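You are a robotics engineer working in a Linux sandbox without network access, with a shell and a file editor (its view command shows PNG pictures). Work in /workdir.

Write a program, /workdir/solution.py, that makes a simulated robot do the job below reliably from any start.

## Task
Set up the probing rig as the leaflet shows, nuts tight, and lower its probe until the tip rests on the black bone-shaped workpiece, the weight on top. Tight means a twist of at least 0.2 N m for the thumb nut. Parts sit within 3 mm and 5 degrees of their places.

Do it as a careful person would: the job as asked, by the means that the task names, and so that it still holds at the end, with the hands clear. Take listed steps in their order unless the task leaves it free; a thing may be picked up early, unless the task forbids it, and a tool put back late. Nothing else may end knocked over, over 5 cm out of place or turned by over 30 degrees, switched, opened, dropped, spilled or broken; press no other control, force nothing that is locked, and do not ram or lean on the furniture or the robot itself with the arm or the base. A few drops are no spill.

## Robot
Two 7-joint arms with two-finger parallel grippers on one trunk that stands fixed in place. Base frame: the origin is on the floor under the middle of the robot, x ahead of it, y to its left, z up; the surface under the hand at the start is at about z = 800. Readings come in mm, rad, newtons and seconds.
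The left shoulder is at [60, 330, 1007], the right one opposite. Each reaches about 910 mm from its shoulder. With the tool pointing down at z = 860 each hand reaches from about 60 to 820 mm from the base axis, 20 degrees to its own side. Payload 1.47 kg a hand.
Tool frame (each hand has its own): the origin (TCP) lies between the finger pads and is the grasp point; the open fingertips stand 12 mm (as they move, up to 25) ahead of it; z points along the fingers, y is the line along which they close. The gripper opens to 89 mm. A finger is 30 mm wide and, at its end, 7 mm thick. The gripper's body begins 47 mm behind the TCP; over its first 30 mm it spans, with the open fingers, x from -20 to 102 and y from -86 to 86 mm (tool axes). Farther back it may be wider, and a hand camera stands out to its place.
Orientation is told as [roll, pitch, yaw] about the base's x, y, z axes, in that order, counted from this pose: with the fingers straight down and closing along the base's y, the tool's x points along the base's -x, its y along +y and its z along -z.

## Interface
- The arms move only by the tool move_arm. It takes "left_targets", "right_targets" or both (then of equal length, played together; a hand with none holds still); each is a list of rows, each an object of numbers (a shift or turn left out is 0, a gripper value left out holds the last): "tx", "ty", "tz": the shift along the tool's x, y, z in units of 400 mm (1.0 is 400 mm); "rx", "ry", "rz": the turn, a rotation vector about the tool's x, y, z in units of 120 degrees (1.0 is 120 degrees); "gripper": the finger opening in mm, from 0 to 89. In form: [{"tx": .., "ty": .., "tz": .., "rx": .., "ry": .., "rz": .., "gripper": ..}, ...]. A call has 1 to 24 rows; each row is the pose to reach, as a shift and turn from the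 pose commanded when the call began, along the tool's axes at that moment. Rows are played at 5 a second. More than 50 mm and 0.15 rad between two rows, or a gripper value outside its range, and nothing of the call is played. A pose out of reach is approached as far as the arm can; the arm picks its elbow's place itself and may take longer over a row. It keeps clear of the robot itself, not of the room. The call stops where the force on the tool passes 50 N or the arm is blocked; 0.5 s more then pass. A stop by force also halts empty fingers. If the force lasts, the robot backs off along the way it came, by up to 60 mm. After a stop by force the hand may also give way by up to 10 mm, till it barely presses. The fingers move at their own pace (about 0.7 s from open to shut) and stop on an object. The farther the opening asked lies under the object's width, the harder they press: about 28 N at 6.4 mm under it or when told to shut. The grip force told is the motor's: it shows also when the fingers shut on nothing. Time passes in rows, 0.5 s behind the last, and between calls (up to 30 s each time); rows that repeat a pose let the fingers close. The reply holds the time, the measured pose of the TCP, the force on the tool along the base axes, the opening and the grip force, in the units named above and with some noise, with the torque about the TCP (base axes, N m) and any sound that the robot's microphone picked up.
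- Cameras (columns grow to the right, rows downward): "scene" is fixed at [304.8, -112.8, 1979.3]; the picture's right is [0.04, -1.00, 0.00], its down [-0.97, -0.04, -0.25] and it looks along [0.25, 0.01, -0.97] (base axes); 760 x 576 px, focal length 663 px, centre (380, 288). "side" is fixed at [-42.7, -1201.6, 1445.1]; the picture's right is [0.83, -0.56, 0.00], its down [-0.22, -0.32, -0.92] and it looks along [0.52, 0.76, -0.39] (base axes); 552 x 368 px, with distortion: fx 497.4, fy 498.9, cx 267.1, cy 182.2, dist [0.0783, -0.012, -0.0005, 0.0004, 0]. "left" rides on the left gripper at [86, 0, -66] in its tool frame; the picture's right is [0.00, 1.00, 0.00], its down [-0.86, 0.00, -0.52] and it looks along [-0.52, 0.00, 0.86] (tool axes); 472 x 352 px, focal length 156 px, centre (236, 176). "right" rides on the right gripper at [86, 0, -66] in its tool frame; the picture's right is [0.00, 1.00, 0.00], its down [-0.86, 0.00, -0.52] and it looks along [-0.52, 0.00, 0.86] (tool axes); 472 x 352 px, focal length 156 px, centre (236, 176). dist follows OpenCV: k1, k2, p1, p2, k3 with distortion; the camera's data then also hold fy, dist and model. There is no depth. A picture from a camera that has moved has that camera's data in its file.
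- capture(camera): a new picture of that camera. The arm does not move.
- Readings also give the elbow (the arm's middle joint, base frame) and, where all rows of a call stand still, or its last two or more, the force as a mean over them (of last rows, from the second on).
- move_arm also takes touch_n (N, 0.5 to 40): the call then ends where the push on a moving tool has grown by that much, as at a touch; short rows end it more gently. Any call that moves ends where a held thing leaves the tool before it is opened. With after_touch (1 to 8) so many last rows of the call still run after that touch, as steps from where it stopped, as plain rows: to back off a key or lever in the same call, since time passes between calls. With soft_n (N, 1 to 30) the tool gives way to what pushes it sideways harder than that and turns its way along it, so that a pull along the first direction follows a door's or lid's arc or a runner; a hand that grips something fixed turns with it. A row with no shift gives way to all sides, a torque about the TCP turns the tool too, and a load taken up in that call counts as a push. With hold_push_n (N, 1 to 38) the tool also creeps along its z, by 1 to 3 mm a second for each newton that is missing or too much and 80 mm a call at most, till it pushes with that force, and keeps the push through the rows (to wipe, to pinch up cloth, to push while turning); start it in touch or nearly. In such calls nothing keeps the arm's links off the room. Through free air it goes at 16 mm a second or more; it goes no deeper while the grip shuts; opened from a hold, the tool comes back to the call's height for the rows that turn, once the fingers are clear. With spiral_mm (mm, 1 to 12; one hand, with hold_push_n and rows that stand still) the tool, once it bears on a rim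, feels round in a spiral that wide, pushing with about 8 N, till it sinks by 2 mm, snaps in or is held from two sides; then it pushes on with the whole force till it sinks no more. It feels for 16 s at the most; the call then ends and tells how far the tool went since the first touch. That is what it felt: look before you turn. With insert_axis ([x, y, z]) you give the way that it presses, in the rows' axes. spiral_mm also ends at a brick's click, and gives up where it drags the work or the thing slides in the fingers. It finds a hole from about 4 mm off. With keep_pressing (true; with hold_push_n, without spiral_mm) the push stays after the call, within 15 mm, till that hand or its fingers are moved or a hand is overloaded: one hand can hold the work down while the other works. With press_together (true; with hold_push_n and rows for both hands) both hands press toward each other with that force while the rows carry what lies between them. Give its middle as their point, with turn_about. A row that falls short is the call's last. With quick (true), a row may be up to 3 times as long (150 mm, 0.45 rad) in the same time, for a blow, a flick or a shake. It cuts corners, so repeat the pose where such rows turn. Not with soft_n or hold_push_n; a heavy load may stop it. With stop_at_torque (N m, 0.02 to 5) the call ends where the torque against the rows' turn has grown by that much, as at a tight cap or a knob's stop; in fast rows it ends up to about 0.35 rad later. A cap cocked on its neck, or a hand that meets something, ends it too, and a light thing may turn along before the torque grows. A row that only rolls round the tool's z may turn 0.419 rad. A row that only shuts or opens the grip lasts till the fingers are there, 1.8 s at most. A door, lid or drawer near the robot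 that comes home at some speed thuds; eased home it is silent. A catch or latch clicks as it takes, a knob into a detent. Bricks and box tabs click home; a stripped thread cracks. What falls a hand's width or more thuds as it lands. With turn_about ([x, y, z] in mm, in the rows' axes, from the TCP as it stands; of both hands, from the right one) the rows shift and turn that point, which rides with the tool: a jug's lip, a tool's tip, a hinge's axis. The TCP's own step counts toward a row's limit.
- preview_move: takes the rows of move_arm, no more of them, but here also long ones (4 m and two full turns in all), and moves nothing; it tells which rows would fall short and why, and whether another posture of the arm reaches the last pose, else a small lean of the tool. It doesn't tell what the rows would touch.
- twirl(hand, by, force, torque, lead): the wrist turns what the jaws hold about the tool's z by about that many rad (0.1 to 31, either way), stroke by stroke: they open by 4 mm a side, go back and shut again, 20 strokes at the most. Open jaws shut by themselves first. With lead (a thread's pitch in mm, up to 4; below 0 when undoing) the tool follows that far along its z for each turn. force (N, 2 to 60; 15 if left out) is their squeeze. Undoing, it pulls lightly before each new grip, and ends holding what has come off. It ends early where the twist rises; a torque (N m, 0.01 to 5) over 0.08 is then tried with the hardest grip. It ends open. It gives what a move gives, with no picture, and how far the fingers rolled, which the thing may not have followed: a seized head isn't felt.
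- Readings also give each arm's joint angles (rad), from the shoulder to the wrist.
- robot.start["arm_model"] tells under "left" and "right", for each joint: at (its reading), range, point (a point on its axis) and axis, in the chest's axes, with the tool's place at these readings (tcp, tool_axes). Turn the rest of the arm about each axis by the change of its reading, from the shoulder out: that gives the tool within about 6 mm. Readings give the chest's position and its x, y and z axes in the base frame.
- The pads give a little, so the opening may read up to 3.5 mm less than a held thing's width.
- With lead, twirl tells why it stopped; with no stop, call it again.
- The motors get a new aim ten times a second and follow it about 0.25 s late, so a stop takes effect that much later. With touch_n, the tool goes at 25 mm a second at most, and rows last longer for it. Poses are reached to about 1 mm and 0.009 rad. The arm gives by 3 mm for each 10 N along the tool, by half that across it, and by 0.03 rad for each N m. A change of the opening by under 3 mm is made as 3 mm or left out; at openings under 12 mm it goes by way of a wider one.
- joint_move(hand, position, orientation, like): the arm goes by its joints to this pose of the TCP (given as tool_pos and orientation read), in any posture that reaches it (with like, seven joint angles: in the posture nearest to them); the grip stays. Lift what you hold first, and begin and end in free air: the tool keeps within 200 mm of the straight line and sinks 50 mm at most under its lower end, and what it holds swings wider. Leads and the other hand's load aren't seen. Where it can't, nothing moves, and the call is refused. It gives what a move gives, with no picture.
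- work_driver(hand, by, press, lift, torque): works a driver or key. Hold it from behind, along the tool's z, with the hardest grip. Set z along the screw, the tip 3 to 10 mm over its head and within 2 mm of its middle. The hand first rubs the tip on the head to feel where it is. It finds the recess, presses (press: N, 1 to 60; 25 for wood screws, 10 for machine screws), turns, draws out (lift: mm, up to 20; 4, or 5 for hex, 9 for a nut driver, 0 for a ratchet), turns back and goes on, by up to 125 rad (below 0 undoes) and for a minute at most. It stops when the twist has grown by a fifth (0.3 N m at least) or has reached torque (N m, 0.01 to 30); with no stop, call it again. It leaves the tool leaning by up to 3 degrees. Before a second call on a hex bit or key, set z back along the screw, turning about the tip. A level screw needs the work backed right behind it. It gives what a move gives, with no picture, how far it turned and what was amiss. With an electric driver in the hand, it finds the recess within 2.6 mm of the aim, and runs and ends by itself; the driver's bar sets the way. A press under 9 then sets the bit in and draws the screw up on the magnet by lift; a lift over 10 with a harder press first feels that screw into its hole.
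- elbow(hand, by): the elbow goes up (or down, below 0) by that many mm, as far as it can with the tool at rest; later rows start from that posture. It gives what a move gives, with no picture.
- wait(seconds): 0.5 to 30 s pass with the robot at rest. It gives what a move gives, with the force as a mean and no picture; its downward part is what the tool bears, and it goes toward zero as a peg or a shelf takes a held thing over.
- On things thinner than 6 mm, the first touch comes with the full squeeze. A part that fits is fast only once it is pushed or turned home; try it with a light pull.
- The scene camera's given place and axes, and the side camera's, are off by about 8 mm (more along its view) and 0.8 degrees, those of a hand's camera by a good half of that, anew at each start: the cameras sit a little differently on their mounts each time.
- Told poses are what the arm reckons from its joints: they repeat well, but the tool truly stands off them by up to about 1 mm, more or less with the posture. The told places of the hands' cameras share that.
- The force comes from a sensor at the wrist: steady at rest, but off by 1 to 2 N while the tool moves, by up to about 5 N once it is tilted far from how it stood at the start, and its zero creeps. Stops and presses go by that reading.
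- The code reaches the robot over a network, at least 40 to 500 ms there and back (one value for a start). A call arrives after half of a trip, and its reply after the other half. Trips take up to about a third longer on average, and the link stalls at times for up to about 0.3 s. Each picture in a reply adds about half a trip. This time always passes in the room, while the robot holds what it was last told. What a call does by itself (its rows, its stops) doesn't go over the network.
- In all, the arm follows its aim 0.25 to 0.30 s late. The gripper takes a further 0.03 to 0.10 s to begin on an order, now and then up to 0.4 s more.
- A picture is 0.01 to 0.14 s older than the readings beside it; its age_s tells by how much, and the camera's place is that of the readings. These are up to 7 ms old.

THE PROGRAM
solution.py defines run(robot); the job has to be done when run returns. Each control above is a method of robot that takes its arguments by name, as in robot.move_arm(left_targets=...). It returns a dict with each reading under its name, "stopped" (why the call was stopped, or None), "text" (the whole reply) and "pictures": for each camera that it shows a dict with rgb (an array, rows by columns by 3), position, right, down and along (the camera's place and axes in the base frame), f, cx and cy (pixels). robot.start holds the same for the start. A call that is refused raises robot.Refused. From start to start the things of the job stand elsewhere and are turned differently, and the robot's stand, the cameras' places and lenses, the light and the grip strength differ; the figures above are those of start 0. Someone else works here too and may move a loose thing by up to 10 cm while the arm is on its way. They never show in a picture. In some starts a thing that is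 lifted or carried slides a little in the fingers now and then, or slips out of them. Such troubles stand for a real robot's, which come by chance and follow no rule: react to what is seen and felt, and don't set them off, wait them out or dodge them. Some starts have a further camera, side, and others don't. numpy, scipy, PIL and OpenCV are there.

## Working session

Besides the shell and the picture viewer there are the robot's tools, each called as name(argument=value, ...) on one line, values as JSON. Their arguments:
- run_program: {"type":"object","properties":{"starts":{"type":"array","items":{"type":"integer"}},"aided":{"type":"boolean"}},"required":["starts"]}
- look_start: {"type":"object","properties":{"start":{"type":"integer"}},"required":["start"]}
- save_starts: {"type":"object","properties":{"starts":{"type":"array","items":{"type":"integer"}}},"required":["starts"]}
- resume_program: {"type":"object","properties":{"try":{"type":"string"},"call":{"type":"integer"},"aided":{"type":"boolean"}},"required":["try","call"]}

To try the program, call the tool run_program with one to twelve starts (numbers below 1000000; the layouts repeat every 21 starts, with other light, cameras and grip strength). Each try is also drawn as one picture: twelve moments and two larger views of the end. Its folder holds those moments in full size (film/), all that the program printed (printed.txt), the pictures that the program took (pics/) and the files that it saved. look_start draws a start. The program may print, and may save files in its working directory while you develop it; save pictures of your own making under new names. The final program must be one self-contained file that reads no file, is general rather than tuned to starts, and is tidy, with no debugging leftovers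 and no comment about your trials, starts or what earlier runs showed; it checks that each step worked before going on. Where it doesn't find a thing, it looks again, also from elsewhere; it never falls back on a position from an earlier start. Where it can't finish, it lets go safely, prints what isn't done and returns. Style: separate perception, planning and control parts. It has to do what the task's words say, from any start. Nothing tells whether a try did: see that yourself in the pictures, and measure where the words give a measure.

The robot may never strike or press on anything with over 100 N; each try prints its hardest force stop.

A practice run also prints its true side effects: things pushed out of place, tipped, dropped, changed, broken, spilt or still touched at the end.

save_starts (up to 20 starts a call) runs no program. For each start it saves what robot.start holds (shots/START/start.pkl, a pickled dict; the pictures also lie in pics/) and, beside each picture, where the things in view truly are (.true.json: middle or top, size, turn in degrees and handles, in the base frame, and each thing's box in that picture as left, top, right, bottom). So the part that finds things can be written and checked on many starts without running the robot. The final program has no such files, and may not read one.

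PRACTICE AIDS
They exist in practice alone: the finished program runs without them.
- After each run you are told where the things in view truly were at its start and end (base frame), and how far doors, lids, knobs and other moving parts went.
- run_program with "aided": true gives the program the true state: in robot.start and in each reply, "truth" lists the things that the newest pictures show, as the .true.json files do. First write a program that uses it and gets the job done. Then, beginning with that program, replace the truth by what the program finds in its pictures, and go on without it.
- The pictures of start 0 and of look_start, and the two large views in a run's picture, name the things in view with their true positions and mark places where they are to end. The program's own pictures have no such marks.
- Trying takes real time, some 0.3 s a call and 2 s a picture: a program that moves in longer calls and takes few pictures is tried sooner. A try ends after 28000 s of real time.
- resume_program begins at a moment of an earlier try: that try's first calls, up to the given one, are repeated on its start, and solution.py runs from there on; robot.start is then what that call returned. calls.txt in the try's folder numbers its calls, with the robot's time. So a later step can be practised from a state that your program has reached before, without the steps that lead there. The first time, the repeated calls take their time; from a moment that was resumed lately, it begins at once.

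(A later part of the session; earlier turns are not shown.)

run_program(starts=[147,148,149,150,153,154,158,159,162,164], aided=true)

```text
start 147: the program ran to its end; ended at 1750 s after 1070 calls; force stops 0; side effects: none; picture: runs/036_start147/film.png
truly, at the start (base frame, mm): probing base middle [553.0, -60.0, 858.0], turned 178.0 degrees; locating dowel middle [633.0, 290.0, 827.0], turned 109.0 degrees; locating dowel middle [568.0, 432.0, 821.0], turned 144.0 degrees; locating dowel middle [640.0, 416.0, 821.0], turned 18.0 degrees; locating dowel middle [740.0, 285.0, 827.0], turned 156.0 degrees; locating dowel middle [646.0, 145.0, 827.0], turned 92.0 degrees; bone-shaped workpiece middle [770.0, 358.0, 819.0], turned -160.0 degrees; bowed workpiece middle [728.0, 185.0, 819.0], turned -90.0 degrees; round workpiece middle [658.0, 191.0, 819.0], turned 75.0 degrees; datum ball middle [587.0, 118.0, 828.0], turned 52.0 degrees; bridge column middle [677.0, -310.0, 842.0], turned -73.0 degrees; bridge column middle [691.0, -393.0, 842.0], turned -2.0 degrees; probe bridge middle [739.0, -326.0, 822.0], turned -88.0 degrees; guide bush middle [571.0, -255.0, 819.0], turned 51.0 degrees; plunger probe middle [670.0, -510.0, 821.0], turned -10.0 degrees; probe weight middle [545.0, -487.0, 807.0], turned 52.0 degrees
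truly, at the end (base frame, mm): probing base middle [553.0, -60.0, 858.0], turned 178.0 degrees; locating dowel middle [512.0, -99.0, 827.0], turned 83.0 degrees; locating dowel middle [592.0, -101.0, 827.0], turned 10.0 degrees; locating dowel middle [523.0, -14.0, 827.0], turned -26.0 degrees; locating dowel middle [647.0, -11.0, 827.0], turned 127.0 degrees; locating dowel middle [587.0, -9.0, 827.0], turned 152.0 degrees; bone-shaped workpiece middle [557.0, -100.0, 831.0], turned 178.0 degrees; bowed workpiece middle [617.0, -18.0, 831.0], turned 179.0 degrees; round workpiece middle [523.0, -14.0, 831.0], turned 59.0 degrees; datum ball middle [457.0, -12.0, 835.0], turned 66.0 degrees; bridge column middle [651.0, -103.0, 854.0], turned -59.0 degrees; bridge column middle [452.0, -97.0, 854.0], turned 27.0 degrees; probe bridge middle [552.0, -100.0, 896.0], turned -2.0 degrees; guide bush middle [551.0, -100.0, 904.0], turned 67.0 degrees; plunger probe middle [551.0, -100.0, 917.0], turned -41.0 degrees; probe weight middle [549.0, -101.0, 981.0], turned 66.0 degrees
The rig is set up.

start 148: the program ran to its end; ended at 2170 s after 1193 calls; force stops 0; side effects: none; picture: runs/036_start148/film.png
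truly, at the start (base frame, mm): probing base middle [560.0, 65.0, 858.0], turned -90.0 degrees; locating dowel middle [490.0, 475.0, 827.0], turned -90.0 degrees; locating dowel middle [473.0, 367.0, 827.0], turned 26.0 degrees; locating dowel middle [521.0, 502.0, 827.0], turned -16.0 degrees; locating dowel middle [566.0, 339.0, 827.0], turned -117.0 degrees; locating dowel middle [434.0, 301.0, 806.0], turned 90.0 degrees; bone-shaped workpiece middle [668.0, 462.0, 819.0], turned -121.0 degrees; bowed workpiece middle [628.0, 285.0, 819.0], turned -90.0 degrees; round workpiece middle [561.0, 428.0, 819.0], turned 163.0 degrees; datum ball middle [485.0, 519.0, 828.0], turned 108.0 degrees; bridge column middle [403.0, -319.0, 811.0], turned 92.0 degrees; bridge column middle [588.0, -366.0, 842.0], turned -37.0 degrees; probe bridge middle [635.0, -235.0, 822.0], turned -90.0 degrees; guide bush middle [576.0, -130.0, 818.0], turned -98.0 degrees; plunger probe middle [516.0, -120.0, 830.0], turned 154.0 degrees; probe weight middle [525.0, -388.0, 811.0], turned 47.0 degrees
truly, at the end (base frame, mm): probing base middle [560.0, 65.0, 858.0], turned -90.0 degrees; locating dowel middle [508.0, 97.0, 827.0], turned -135.0 degrees; locating dowel middle [600.0, 105.0, 827.0], turned -34.0 degrees; locating dowel middle [508.0, 157.0, 827.0], turned -44.0 degrees; locating dowel middle [600.0, 25.0, 827.0], turned -57.0 degrees; locating dowel middle [515.0, 33.0, 827.0], turned -2.0 degrees; bone-shaped workpiece middle [601.0, 68.0, 831.0], turned -90.0 degrees; bowed workpiece middle [516.0, 127.0, 831.0], turned -90.0 degrees; round workpiece middle [515.0, 32.0, 831.0], turned 88.0 degrees; datum ball middle [515.0, -33.0, 835.0], turned 34.0 degrees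; bridge column middle [600.0, -35.0, 854.0], turned -84.0 degrees; bridge column middle [601.0, 165.0, 854.0], turned 8.0 degrees; probe bridge middle [600.0, 65.0, 896.0], turned -90.0 degrees; guide bush middle [600.0, 65.0, 904.0], turned -14.0 degrees; plunger probe middle [599.0, 65.0, 917.0], turned 54.0 degrees; probe weight middle [597.0, 64.0, 981.0], turned 127.0 degrees
The rig is set up.

start 149: the program ran to its end; ended at 2030 s after 1170 calls; force stops 0; side effects: none; picture: runs/036_start149/film.png
truly, at the start (base frame, mm): probing base middle [595.0, -60.0, 858.0], turned -14.0 degrees; locating dowel middle [732.0, 211.0, 827.0], turned -163.0 degrees; locating dowel middle [732.0, 277.0, 827.0], turned -46.0 degrees; locating dowel middle [568.0, 245.0, 827.0], turned -73.0 degrees; locating dowel middle [541.0, 301.0, 821.0], turned -41.0 degrees; locating dowel middle [682.0, 285.0, 827.0], turned -65.0 degrees; bone-shaped workpiece middle [670.0, 394.0, 819.0], turned -180.0 degrees; bowed workpiece middle [723.0, 122.0, 819.0], turned 142.0 degrees; round workpiece middle [615.0, 187.0, 819.0], turned -3.0 degrees; datum ball middle [631.0, 320.0, 834.0], turned 77.0 degrees; bridge column middle [658.0, -286.0, 842.0], turned 51.0 degrees; bridge column middle [572.0, -376.0, 842.0], turned -156.0 degrees; probe bridge middle [735.0, -335.0, 822.0], turned -90.0 degrees; guide bush middle [569.0, -286.0, 818.0], turned 159.0 degrees; plunger probe middle [616.0, -215.0, 827.0], turned -103.0 degrees; probe weight middle [564.0, -468.0, 813.0], turned -22.0 degrees
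truly, at the end (base frame, mm): probing base middle [573.0, -71.0, 858.0], turned -19.0 degrees; locating dowel middle [469.0, -91.0, 827.0], turned 145.0 degrees; locating dowel middle [624.0, -46.0, 827.0], turned 68.0 degrees; locating dowel middle [589.0, -124.0, 827.0], turned -106.0 degrees; locating dowel middle [548.0, -21.0, 827.0], turned -75.0 degrees; locating dowel middle [526.0, -110.0, 827.0], turned -114.0 degrees; bone-shaped workpiece middle [582.0, -33.0, 831.0], turned -19.0 degrees; bowed workpiece middle [500.0, -93.0, 831.0], turned -19.0 degrees; round workpiece middle [589.0, -124.0, 831.0], turned 5.0 degrees; datum ball middle [651.0, -145.0, 835.0], turned 59.0 degrees; bridge column middle [680.0, -65.0, 854.0], turned 67.0 degrees; bridge column middle [491.0, -1.0, 854.0], turned -125.0 degrees; probe bridge middle [585.0, -33.0, 896.0], turned -19.0 degrees; guide bush middle [585.0, -33.0, 903.0], turned -134.0 degrees; plunger probe middle [585.0, -32.0, 917.0], turned 103.0 degrees; probe weight middle [584.0, -32.0, 981.0], turned -44.0 degrees
The rig is set up.

start 150: the program ran to its end; ended at 1829 s after 1012 calls; force stops 0; side effects: none; picture: runs/036_start150/film.png
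truly, at the start (base frame, mm): probing base middle [549.0, 13.0, 858.0], turned 7.0 degrees; locating dowel middle [707.0, 318.0, 827.0], turned -42.0 degrees; locating dowel middle [674.0, 318.0, 827.0], turned -72.0 degrees; locating dowel middle [563.0, 365.0, 827.0], turned -73.0 degrees; locating dowel middle [645.0, 379.0, 827.0], turned 11.0 degrees; locating dowel middle [576.0, 317.0, 827.0], turned -88.0 degrees; bone-shaped workpiece middle [642.0, 465.0, 818.0], turned -168.0 degrees; bowed workpiece middle [631.0, 216.0, 819.0], turned 67.0 degrees; round workpiece middle [713.0, 368.0, 819.0], turned -92.0 degrees; datum ball middle [717.0, 193.0, 834.0], turned 51.0 degrees; bridge column middle [545.0, -219.0, 842.0], turned 25.0 degrees; bridge column middle [714.0, -131.0, 836.0], turned -25.0 degrees; probe bridge middle [685.0, -285.0, 822.0], turned -90.0 degrees; guide bush middle [625.0, -374.0, 818.0], turned -93.0 degrees; plunger probe middle [609.0, -216.0, 879.0], turned -90.0 degrees; probe weight middle [498.0, -410.0, 812.0], turned 114.0 degrees
truly, at the end (base frame, mm): probing base middle [549.0, 13.0, 858.0], turned 7.0 degrees; locating dowel middle [465.0, -51.0, 827.0], turned -87.0 degrees; locating dowel middle [584.0, 57.0, 827.0], turned 132.0 degrees; locating dowel middle [587.0, -28.0, 827.0], turned -104.0 degrees; locating dowel middle [504.0, 47.0, 827.0], turned -19.0 degrees; locating dowel middle [524.0, -43.0, 827.0], turned -133.0 degrees; bone-shaped workpiece middle [540.0, 52.0, 831.0], turned 7.0 degrees; bowed workpiece middle [494.0, -40.0, 831.0], turned 7.0 degrees; round workpiece middle [587.0, -29.0, 831.0], turned -121.0 degrees; datum ball middle [652.0, -20.0, 835.0], turned -22.0 degrees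; bridge column middle [644.0, 65.0, 854.0], turned 42.0 degrees; bridge column middle [445.0, 40.0, 854.0], turned 6.0 degrees; probe bridge middle [544.0, 53.0, 896.0], turned -173.0 degrees; guide bush middle [544.0, 53.0, 904.0], turned 0.0 degrees; plunger probe middle [545.0, 53.0, 917.0], turned 12.0 degrees; probe weight middle [546.0, 54.0, 981.0], turned -165.0 degrees
The rig is set up.

start 153: the program ran to its end; ended at 1970 s after 1185 calls; force stops 0; side effects: none; picture: runs/036_start153/film.png
truly, at the start (base frame, mm): probing base middle [660.0, -35.0, 858.0], turned -90.0 degrees; locating dowel middle [534.0, 186.0, 806.0], turned -96.0 degrees; locating dowel middle [641.0, 239.0, 827.0], turned 158.0 degrees; locating dowel middle [629.0, 274.0, 827.0], turned 46.0 degrees; locating dowel middle [775.0, 256.0, 821.0], turned -122.0 degrees; locating dowel middle [679.0, 217.0, 827.0], turned 35.0 degrees; bone-shaped workpiece middle [745.0, 353.0, 819.0], turned 151.0 degrees; bowed workpiece middle [728.0, 185.0, 819.0], turned -90.0 degrees; round workpiece middle [562.0, 135.0, 819.0], turned 115.0 degrees; datum ball middle [516.0, 384.0, 811.0], turned -87.0 degrees; bridge column middle [638.0, -356.0, 842.0], turned -128.0 degrees; bridge column middle [513.0, -394.0, 811.0], turned 90.0 degrees; probe bridge middle [735.0, -335.0, 822.0], turned -90.0 degrees; guide bush middle [684.0, -184.0, 813.0], turned -73.0 degrees; plunger probe middle [583.0, -298.0, 827.0], turned 138.0 degrees; probe weight middle [594.0, -485.0, 811.0], turned 10.0 degrees
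truly, at the end (base frame, mm): probing base middle [651.0, -30.0, 858.0], turned -85.0 degrees; locating dowel middle [609.0, -65.0, 827.0], turned 136.0 degrees; locating dowel middle [597.0, -3.0, 827.0], turned 147.0 degrees; locating dowel middle [593.0, 57.0, 827.0], turned 65.0 degrees; locating dowel middle [695.0, -67.0, 827.0], turned -164.0 degrees; locating dowel middle [688.0, 13.0, 827.0], turned 83.0 degrees; bone-shaped workpiece middle [692.0, -23.0, 831.0], turned -85.0 degrees; bowed workpiece middle [603.0, 28.0, 831.0], turned -85.0 degrees; round workpiece middle [610.0, -65.0, 831.0], turned 105.0 degrees; datum ball middle [614.0, -131.0, 835.0], turned -156.0 degrees; bridge column middle [683.0, 73.0, 854.0], turned -97.0 degrees; bridge column middle [700.0, -127.0, 854.0], turned 56.0 degrees; probe bridge middle [691.0, -27.0, 896.0], turned 94.0 degrees; guide bush middle [691.0, -26.0, 904.0], turned -105.0 degrees; plunger probe middle [690.0, -26.0, 917.0], turned -154.0 degrees; probe weight middle [690.0, -25.0, 981.0], turned 98.0 degrees
The rig is set up.

start 154: the program ran to its end; ended at 2182 s after 1338 calls; force stops 0; side effects: none; picture: runs/036_start154/film.png
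truly, at the start (base frame, mm): probing base middle [624.0, 58.0, 858.0], turned 177.0 degrees; locating dowel middle [734.0, 328.0, 827.0], turned 58.0 degrees; locating dowel middle [664.0, 494.0, 827.0], turned -5.0 degrees; locating dowel middle [598.0, 464.0, 821.0], turned -150.0 degrees; locating dowel middle [670.0, 409.0, 827.0], turned 143.0 degrees; locating dowel middle [606.0, 304.0, 827.0], turned 37.0 degrees; bone-shaped workpiece middle [830.0, 476.0, 817.0], turned 60.0 degrees; bowed workpiece middle [778.0, 285.0, 819.0], turned -90.0 degrees; round workpiece middle [705.0, 270.0, 819.0], turned -90.0 degrees; datum ball middle [638.0, 183.0, 811.0], turned 11.0 degrees; bridge column middle [660.0, -181.0, 842.0], turned 91.0 degrees; bridge column middle [734.0, -321.0, 842.0], turned -96.0 degrees; probe bridge middle [792.0, -303.0, 822.0], turned -90.0 degrees; guide bush middle [697.0, -221.0, 819.0], turned -89.0 degrees; plunger probe middle [711.0, -68.0, 821.0], turned 71.0 degrees; probe weight middle [729.0, -389.0, 811.0], turned 105.0 degrees
truly, at the end (base frame, mm): probing base middle [585.0, 78.0, 858.0], turned 177.0 degrees; locating dowel middle [620.0, 128.0, 827.0], turned 73.0 degrees; locating dowel middle [555.0, 125.0, 827.0], turned -49.0 degrees; locating dowel middle [543.0, 40.0, 827.0], turned -169.0 degrees; locating dowel middle [680.0, 125.0, 827.0], turned 129.0 degrees; locating dowel middle [623.0, 36.0, 827.0], turned -100.0 degrees; bone-shaped workpiece middle [586.0, 37.0, 831.0], turned 177.0 degrees; bowed workpiece middle [650.0, 119.0, 831.0], turned 177.0 degrees; round workpiece middle [556.0, 124.0, 831.0], turned -117.0 degrees; datum ball middle [489.0, 128.0, 835.0], turned -91.0 degrees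; bridge column middle [483.0, 43.0, 854.0], turned 121.0 degrees; bridge column middle [683.0, 34.0, 854.0], turned -66.0 degrees; probe bridge middle [583.0, 39.0, 896.0], turned 177.0 degrees; guide bush middle [583.0, 39.0, 904.0], turned -90.0 degrees; plunger probe middle [582.0, 39.0, 917.0], turned 160.0 degrees; probe weight middle [581.0, 39.0, 981.0], turned 166.0 degrees
The rig is set up.

start 158: the program ran to its end; ended at 2062 s after 1240 calls; force stops 0; side effects: none; picture: runs/036_start158/film.png
truly, at the start (base frame, mm): probing base middle [459.0, 12.0, 858.0], turned -21.0 degrees; locating dowel middle [459.0, 465.0, 821.0], turned 67.0 degrees; locating dowel middle [540.0, 382.0, 827.0], turned 20.0 degrees; locating dowel middle [444.0, 214.0, 821.0], turned 156.0 degrees; locating dowel middle [463.0, 334.0, 827.0], turned -56.0 degrees; locating dowel middle [663.0, 187.0, 827.0], turned 138.0 degrees; bone-shaped workpiece middle [606.0, 378.0, 819.0], turned 86.0 degrees; bowed workpiece middle [587.0, 197.0, 819.0], turned -172.0 degrees; round workpiece middle [569.0, 275.0, 819.0], turned 176.0 degrees; datum ball middle [637.0, 280.0, 834.0], turned -65.0 degrees; bridge column middle [586.0, -254.0, 842.0], turned -84.0 degrees; bridge column middle [654.0, -437.0, 836.0], turned 94.0 degrees; probe bridge middle [641.0, -270.0, 822.0], turned -88.0 degrees; guide bush middle [524.0, -318.0, 818.0], turned 104.0 degrees; plunger probe middle [419.0, -299.0, 821.0], turned 12.0 degrees; probe weight middle [477.0, -215.0, 813.0], turned -148.0 degrees
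truly, at the end (base frame, mm): probing base middle [459.0, 12.0, 858.0], turned -21.0 degrees; locating dowel middle [511.0, 35.0, 827.0], turned -113.0 degrees; locating dowel middle [411.0, -26.0, 827.0], turned -25.0 degrees; locating dowel middle [436.0, 63.0, 827.0], turned 127.0 degrees; locating dowel middle [355.0, -4.0, 827.0], turned -100.0 degrees; locating dowel middle [473.0, -42.0, 827.0], turned 155.0 degrees; bone-shaped workpiece middle [470.0, 50.0, 831.0], turned -21.0 degrees; bowed workpiece middle [386.0, -8.0, 831.0], turned -20.0 degrees; round workpiece middle [473.0, -42.0, 831.0], turned 132.0 degrees; datum ball middle [534.0, -65.0, 835.0], turned -123.0 degrees; bridge column middle [567.0, 14.0, 854.0], turned -67.0 degrees; bridge column middle [380.0, 85.0, 854.0], turned -175.0 degrees; probe bridge middle [473.0, 49.0, 896.0], turned 159.0 degrees; guide bush middle [473.0, 50.0, 904.0], turned -152.0 degrees; plunger probe middle [474.0, 50.0, 917.0], turned 109.0 degrees; probe weight middle [475.0, 52.0, 981.0], turned -117.0 degrees
[ WARN:0@462.533] global loadsave.cpp:1063 imwrite_ Unsupported depth image for selected encoder is fallbacked to CV_8U.
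The rig is set up.

start 159: the program ran to its end; ended at 1880 s after 995 calls; force stops 0; side effects: none; picture: runs/036_start159/film.png
truly, at the start (base frame, mm): probing base middle [501.0, 10.0, 858.0], turned -169.0 degrees; locating dowel middle [566.0, 310.0, 827.0], turned 43.0 degrees; locating dowel middle [571.0, 401.0, 827.0], turned -156.0 degrees; locating dowel middle [560.0, 203.0, 827.0], turned 92.0 degrees; locating dowel middle [507.0, 361.0, 827.0], turned -17.0 degrees; locating dowel middle [481.0, 337.0, 827.0], turned -91.0 degrees; bone-shaped workpiece middle [643.0, 426.0, 819.0], turned -59.0 degrees; bowed workpiece middle [628.0, 235.0, 819.0], turned -90.0 degrees; round workpiece middle [442.0, 201.0, 817.0], turned -177.0 degrees; datum ball middle [512.0, 425.0, 834.0], turned -64.0 degrees; bridge column middle [535.0, -191.0, 842.0], turned 176.0 degrees; bridge column middle [580.0, -170.0, 842.0], turned -94.0 degrees; probe bridge middle [634.0, -285.0, 822.0], turned -87.0 degrees; guide bush middle [490.0, -309.0, 818.0], turned -87.0 degrees; plunger probe middle [588.0, -553.0, 821.0], turned -80.0 degrees; probe weight middle [518.0, -367.0, 813.0], turned -132.0 degrees
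truly, at the end (base frame, mm): probing base middle [501.0, 10.0, 858.0], turned -169.0 degrees; locating dowel middle [470.0, -37.0, 827.0], turned 26.0 degrees; locating dowel middle [580.0, 80.0, 827.0], turned 160.0 degrees; locating dowel middle [548.0, -21.0, 827.0], turned -30.0 degrees; locating dowel middle [461.0, 49.0, 827.0], turned -46.0 degrees; locating dowel middle [522.0, 68.0, 827.0], turned -121.0 degrees; bone-shaped workpiece middle [513.0, -28.0, 831.0], turned -169.0 degrees; bowed workpiece middle [553.0, 66.0, 831.0], turned -168.0 degrees; round workpiece middle [461.0, 49.0, 831.0], turned 166.0 degrees; datum ball middle [396.0, 35.0, 835.0], turned -124.0 degrees; bridge column middle [411.0, -48.0, 854.0], turned -154.0 degrees; bridge column middle [606.0, -9.0, 854.0], turned -79.0 degrees; probe bridge middle [508.0, -28.0, 896.0], turned -169.0 degrees; guide bush middle [508.0, -28.0, 903.0], turned 44.0 degrees; plunger probe middle [509.0, -28.0, 917.0], turned -32.0 degrees; probe weight middle [509.0, -28.0, 981.0], turned -104.0 degrees
The rig is set up.

start 162: the program ran to its end; ended at 2012 s after 1107 calls; force stops 0; side effects: none; picture: runs/036_start162/film.png
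truly, at the start (base frame, mm): probing base middle [570.0, 17.0, 858.0], turned -169.0 degrees; locating dowel middle [590.0, 393.0, 827.0], turned -118.0 degrees; locating dowel middle [594.0, 342.0, 827.0], turned 52.0 degrees; locating dowel middle [669.0, 180.0, 827.0], turned 4.0 degrees; locating dowel middle [575.0, 432.0, 827.0], turned 144.0 degrees; locating dowel middle [636.0, 333.0, 827.0], turned 117.0 degrees; bone-shaped workpiece middle [759.0, 441.0, 819.0], turned -28.0 degrees; bowed workpiece middle [728.0, 235.0, 819.0], turned -90.0 degrees; round workpiece middle [642.0, 270.0, 819.0], turned -97.0 degrees; datum ball middle [642.0, 383.0, 834.0], turned 54.0 degrees; bridge column middle [634.0, -265.0, 842.0], turned -129.0 degrees; bridge column middle [689.0, -260.0, 842.0], turned -93.0 degrees; probe bridge middle [735.0, -285.0, 822.0], turned -90.0 degrees; guide bush middle [533.0, -322.0, 813.0], turned -92.0 degrees; plunger probe middle [654.0, -199.0, 827.0], turned 138.0 degrees; probe weight middle [558.0, -230.0, 813.0], turned 162.0 degrees
truly, at the end (base frame, mm): probing base middle [561.0, 5.0, 858.0], turned -175.0 degrees; locating dowel middle [649.0, 64.0, 827.0], turned -154.0 degrees; locating dowel middle [604.0, -31.0, 827.0], turned -89.0 degrees; locating dowel middle [525.0, 47.0, 827.0], turned -18.0 degrees; locating dowel middle [524.0, -38.0, 827.0], turned 109.0 degrees; locating dowel middle [589.0, 59.0, 827.0], turned 95.0 degrees; bone-shaped workpiece middle [568.0, -34.0, 831.0], turned -176.0 degrees; bowed workpiece middle [619.0, 54.0, 831.0], turned -175.0 degrees; round workpiece middle [526.0, 47.0, 831.0], turned -133.0 degrees; datum ball middle [460.0, 42.0, 835.0], turned 18.0 degrees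; bridge column middle [465.0, -42.0, 854.0], turned -98.0 degrees; bridge column middle [664.0, -26.0, 854.0], turned -67.0 degrees; probe bridge middle [564.0, -34.0, 896.0], turned 5.0 degrees; guide bush middle [564.0, -34.0, 904.0], turned -22.0 degrees; plunger probe middle [565.0, -34.0, 917.0], turned -4.0 degrees; probe weight middle [566.0, -33.0, 981.0], turned 176.0 degrees
The rig is set up.

start 164: the program ran to its end; ended at 1838 s after 1108 calls; force stops 0; side effects: none; picture: runs/036_start164/film.png
truly, at the start (base frame, mm): probing base middle [571.0, 6.0, 858.0], turned -83.0 degrees; locating dowel middle [726.0, 303.0, 821.0], turned -91.0 degrees; locating dowel middle [564.0, 166.0, 821.0], turned 93.0 degrees; locating dowel middle [596.0, 304.0, 827.0], turned 99.0 degrees; locating dowel middle [665.0, 330.0, 827.0], turned 160.0 degrees; locating dowel middle [506.0, 200.0, 827.0], turned -35.0 degrees; bone-shaped workpiece middle [645.0, 465.0, 818.0], turned 24.0 degrees; bowed workpiece middle [668.0, 236.0, 819.0], turned -92.0 degrees; round workpiece middle [489.0, 278.0, 818.0], turned 58.0 degrees; datum ball middle [529.0, 460.0, 834.0], turned 99.0 degrees; bridge column middle [604.0, -359.0, 842.0], turned -18.0 degrees; bridge column middle [580.0, -160.0, 842.0], turned -167.0 degrees; probe bridge middle [685.0, -285.0, 822.0], turned -90.0 degrees; guide bush middle [494.0, -383.0, 813.0], turned 163.0 degrees; plunger probe middle [608.0, -297.0, 827.0], turned -35.0 degrees; probe weight middle [604.0, -435.0, 811.0], turned -118.0 degrees
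truly, at the end (base frame, mm): probing base middle [571.0, 6.0, 858.0], turned -83.0 degrees; locating dowel middle [616.0, -29.0, 827.0], turned -13.0 degrees; locating dowel middle [531.0, -31.0, 827.0], turned 49.0 degrees; locating dowel middle [606.0, 51.0, 827.0], turned 59.0 degrees; locating dowel middle [509.0, 91.0, 827.0], turned 136.0 degrees; locating dowel middle [516.0, 31.0, 827.0], turned -49.0 degrees; bone-shaped workpiece middle [610.0, 15.0, 831.0], turned -83.0 degrees; bowed workpiece middle [520.0, 62.0, 831.0], turned -83.0 degrees; round workpiece middle [531.0, -32.0, 831.0], turned 1.0 degrees; datum ball middle [539.0, -97.0, 835.0], turned 41.0 degrees; bridge column middle [624.0, -88.0, 854.0], turned 0.0 degrees; bridge column middle [599.0, 110.0, 854.0], turned -179.0 degrees; probe bridge middle [611.0, 11.0, 896.0], turned -83.0 degrees; guide bush middle [611.0, 11.0, 904.0], turned -104.0 degrees; plunger probe middle [612.0, 11.0, 917.0], turned 35.0 degrees; probe weight middle [613.0, 10.0, 981.0], turned -30.0 degrees
The rig is set up.
```

```bash
cd /workdir; cat cfg.json; python3 lg.py 036 s | tail -60
```

```text
{"exec":"/workdir/dev/x2.py"}
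 15 probe@938 [t90 R2.4 -26>65] 984: tilt 1.3/1 [-0.7 -1. ]
 16 weigh@984 [R0.5] 1030: tilt 1.8/2 [-1.1 -1.4] 1030: woff 3.6 [-2.2 -2.9] true [-1.7 -1.5] bias [0. 0.] 1040: var 1 1046: held [ 0.2 -0.1  0.1] 1063: tilt 1.6/2 [-0.1  1.6] 1063: woff 3.2 [-0.4  3.2] true [0.3 5.2] bias [0. 0.] 1073: var 0 1082: held [ 0.1 -0.3 -0.5] 1099: tilt 2.6/2 [-0.3 -2.5] 1099: woff 4.4 [-1.2 -4.2] true [-0.7 -1.7] bias [ 0.1 -0.6] 1109: var 1 1115: held [0.2 0.  0. ] 1132: tilt 1.9/2 [0.1 1.9] 1132: woff 3.6 [-0.1  3.5] true [1.5 5.1] bias [0.3 0.4] 1142: var 0 1151: held [-0.3  0.1 -0.3] 1168: tilt 1.3/1 [1.1 0.7] 1168: woff 2.2 [1.7 1.5] true [2.6 3.2] bias [ 0.3 -0.4] 1178: var 1 1184: held [ 0.4 -0.2  0.1] 1201: tilt 1.4/1 [-0.1 -1.4] 1201: woff 2.6 [-0.5 -2.5] true [ 0.5 -0.6] bias [ 0.2 -0.4] 1211: var 0 1220: held [ 0.2  0.1 -0.1] 1237: tilt 1.3/2 [0.7 1.1] 1237: woff 2.4 [0.8 2.2] true [2.4 4.2] bias [ 0.2 -0.1]
[1240 2062s c165] END 524 MB
##### runs/036_start159
 0 dowel@114 [L0.4] spiral@154
 1 dowel@164 [L0.3]
 2 dowel@192 [L0.2]
 3 dowel@219 [L0.3]
 4 dowel@245 [L0.2] 247: posture [ 0.23  0.   -0.22 -0.   -0.   -0.    0.01]
 5 round @271 [t10 R0.4 10>0]
 6 bowed @300 [L0.4]
 7 bone-s@330 [L1.1 10>10]
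 8 datum @358 [L0.7] spiral@380
 9 column@390 [R0.8]
 10 colum@421 [R0.8]
 11 bridg@449 [R0.5]
 12 thumb@477 [R0.5] 554: twist 0.25 567: twist 0.25 580: twist 0.25
 13 thumb@581 [R1.0] 660: twist 0.26
 14 guide@661 [R0.5] spiral@684
 15 probe@694 [t90 R2.5 50>-40] 697: posture [ 0.19  0.   -0.2  -0.    0.01  0.02 -0.  ] 741: tilt 0.4/0 [ 0.2 -0.3]
 16 weigh@741 [R0.6] 787: tilt 1.6/2 [1.2 1.1] 787: woff 3.2 [2.1 2.4] true [1.8 2.4] bias [0. 0.] 796: var 1 802: held [-0.5 -0.1 -0.2] 820: tilt 0.5/0 [-0.4  0.2] 820: woff 1.4 [-1.3  0.2] true [-1.  0.] bias [0. 0.] 829: var 0 838: held [-0.8  0.5 -0.6] 856: tilt 1.1/1 [-0.8 -0.8] 856: woff 2.5 [-1.7 -1.8] true [-1.  -1.9] bias [0. 0.] 865: var 1 871: held [-0.4  0.2 -0.4] 889: tilt 1.1/1 [-1.   0.5] 889: woff 2.1 [-2.1  0.6] true [-2.1 -0. ] bias [0.2 0.2] 898: var 0 907: held [-0.9  0.7  0. ] 925: tilt 0.8/1 [-0.8  0.3] 925: woff 1.9 [-1.8  0.3] true [-1.9  0.1] bias [0.2 0.1] 934: var 1 940: held [ 0.2 -0.  -0.1] 958: tilt 1.5/1 [ 1.5 -0.1] 958: woff 3.0 [ 2.9 -0.4] true [ 3. -1.] bias [0.2 0.1] 967: var 0 976: held [-0.6 -0.2 -0.2] 994: tilt 0.2/0 [0.2 0. ] 994: woff 0.8 [ 0.7 -0.3] true [1.  0.1] bias [-0.3  0.1]
[995 1880s c81] END 426 MB
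##### runs/036_start162
 0 dowel@124 [L0.4]
 1 dowel@210 [L0.3]
 2 dowel@239 [L0.2]
 3 dowel@267 [L0.3]
 4 dowel@294 [L0.2]
 5 round @321 [L0.2]
 6 bowed @348 [L0.4]
 7 bone-s@375 [L1.0 10>10]
 8 datum @402 [L0.7] spiral@424
 9 column@434 434: drag 45 [-27. -15.   0.] [698, 510] [R1.1 10>10] spiral@489
 10 colum@499 [R0.8]
 11 bridg@527 [R0.5] !540  the bridge slipped [R0.5]
 12 thumb@585 [R1.6] 665: twist 0.23 678: twist 0.26 691: twist 0.26
 13 thumb@692 [R1.0] spiral@712 775: twist 0.28
 14 guide@776 [t59 R2.0 59>0]
 15 probe@808 [t90 R2.9 -16>75] 853: tilt 1.7/2 [ 0.8 -1.5]
 16 weigh@853 [R0.5] 899: tilt 5.8/6 [ 3.3 -4.7] 899: woff 8.3 [ 4.4 -7.1] true [ 4.3 -7.5] bias [0. 0.] 908: var 1 914: held [-0.5  0.6  0.3] 932: tilt 1.0/1 [ 0.3 -0.9] 932: woff 1.8 [-0.5 -1.7] true [ 0.7 -3.2] bias [0. 0.] 941: var 0 950: held [-0.1 -0.  -0.5] 968: tilt 1.3/2 [-0.5 -1.2] 968: woff 2.9 [-2.  -2.1] true [-1.3 -3.2] bias [0. 0.] 977: var 1 983: held [-0.8  0.2  0.1] 1001: tilt 1.1/1 [ 1.  -0.5] 1001: woff 1.5 [ 0.9 -1.2] true [ 2.7 -2.2] bias [0.3 0.3] 1010: var 0 1019: held [-0.3  0.8 -0.1] 1037: tilt 1.2/1 [1.1 0.2] 1037: woff 1.7 [1.6 0.4] true [ 2.7 -1.2] bias [0.2 0.2] 1046: var 1 1052: held [0.  0.2 0.2] 1070: tilt 1.0/1 [ 1.  -0.2] 1070: woff 1.2 [ 1.1 -0.5] true [ 2.7 -1.4] bias [0.2 0.2] 1079: var 0 1088: held [0.1 0.3 0.1] 1106: tilt 1.6/1 [0.9 1.3] 1106: woff 2.4 [1.2 2.1] true [2.6 0.7] bias [0.2 0.2]
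[1107 2012s c143] END 430 MB
##### runs/036_start164
 0 dowel@118 174: posture [-0.17 -0.    0.17  0.   -0.   -0.    0.  ] [L0.3] spiral@209
 1 dowel@219 [L0.4]
 2 dowel@246 [L0.2] spiral@269
 3 dowel@279 [L0.2]
 4 dowel@306 [L0.6 10>10]
 5 round @333 [t12 L0.4 7>-5]
 6 bowed @363 [L0.4]
 7 bone-s@393 [t7 L1.3 9>10]
 8 datum @421 [L0.7] spiral@444
 9 column@454 [L1.1 10>10]
 10 colum@483 [R0.8]
 11 bridg@513 [R0.5]
 12 thumb@542 [R2.1 10>10] 626: twist 0.28
 13 thumb@627 [t91 R0.3 1>0 asi] [t9 R1.0 -9>0] spiral@674 735: twist 0.25 748: twist 0.25 761: twist 0.26
 14 guide@762 [R0.7] spiral@784
 15 probe@794 [t90 L2.3 -35>55] 845: tilt 0.5/0 [ 0.5 -0.2]
 16 weigh@845 [t8 R0.8 -5>5] 892: tilt 1.3/1 [0.5 1.2] 892: woff 3.0 [1.6 2.5] true [1.3 3.3] bias [0. 0.] 900: var 1 906: held [-0.5  0.1 -0.3] 926: tilt 0.6/1 [-0.6 -0.3] 926: woff 1.9 [-1.9 -0.2] true [-2.2  0.6] bias [0. 0.] 934: var 0 943: held [-0.  -0.1 -0.2] 963: tilt 1.5/1 [1.1 1. ] 963: woff 2.9 [2.  2.2] true [1.9 2.4] bias [0. 0.] 971: var 1 977: held [-0.4  0.1 -0.2] 997: tilt 1.1/1 [-1.   0.3] 997: woff 2.5 [-2.3  1. ] true [-1.9  1.5] bias [-0.3 -0.3] 1005: var 0 1014: held [ 0.3 -0.3 -0.4] 1034: tilt 1.1/1 [-0.8  0.7] 1034: woff 2.7 [-2.   1.8] true [-2.2  2.6] bias [-0.  -0.4] 1042: var 1 1048: held [-0.1  0.5 -0.2] 1068: tilt 1.3/1 [ 0.8 -1. ] 1068: woff 2.0 [ 1.4 -1.4] true [ 0.9 -1.5] bias [ 0.2 -0.5] 1076: var 0 1085: held [ 0.1 -0.3 -0.2] 1105: tilt 1.5/1 [ 1.2 -0.9] 1105: woff 2.4 [ 2.1 -1.3] true [ 1.8 -0.7] bias [ 0.2 -0.4]
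[1108 1838s c138] END 415 MB
```

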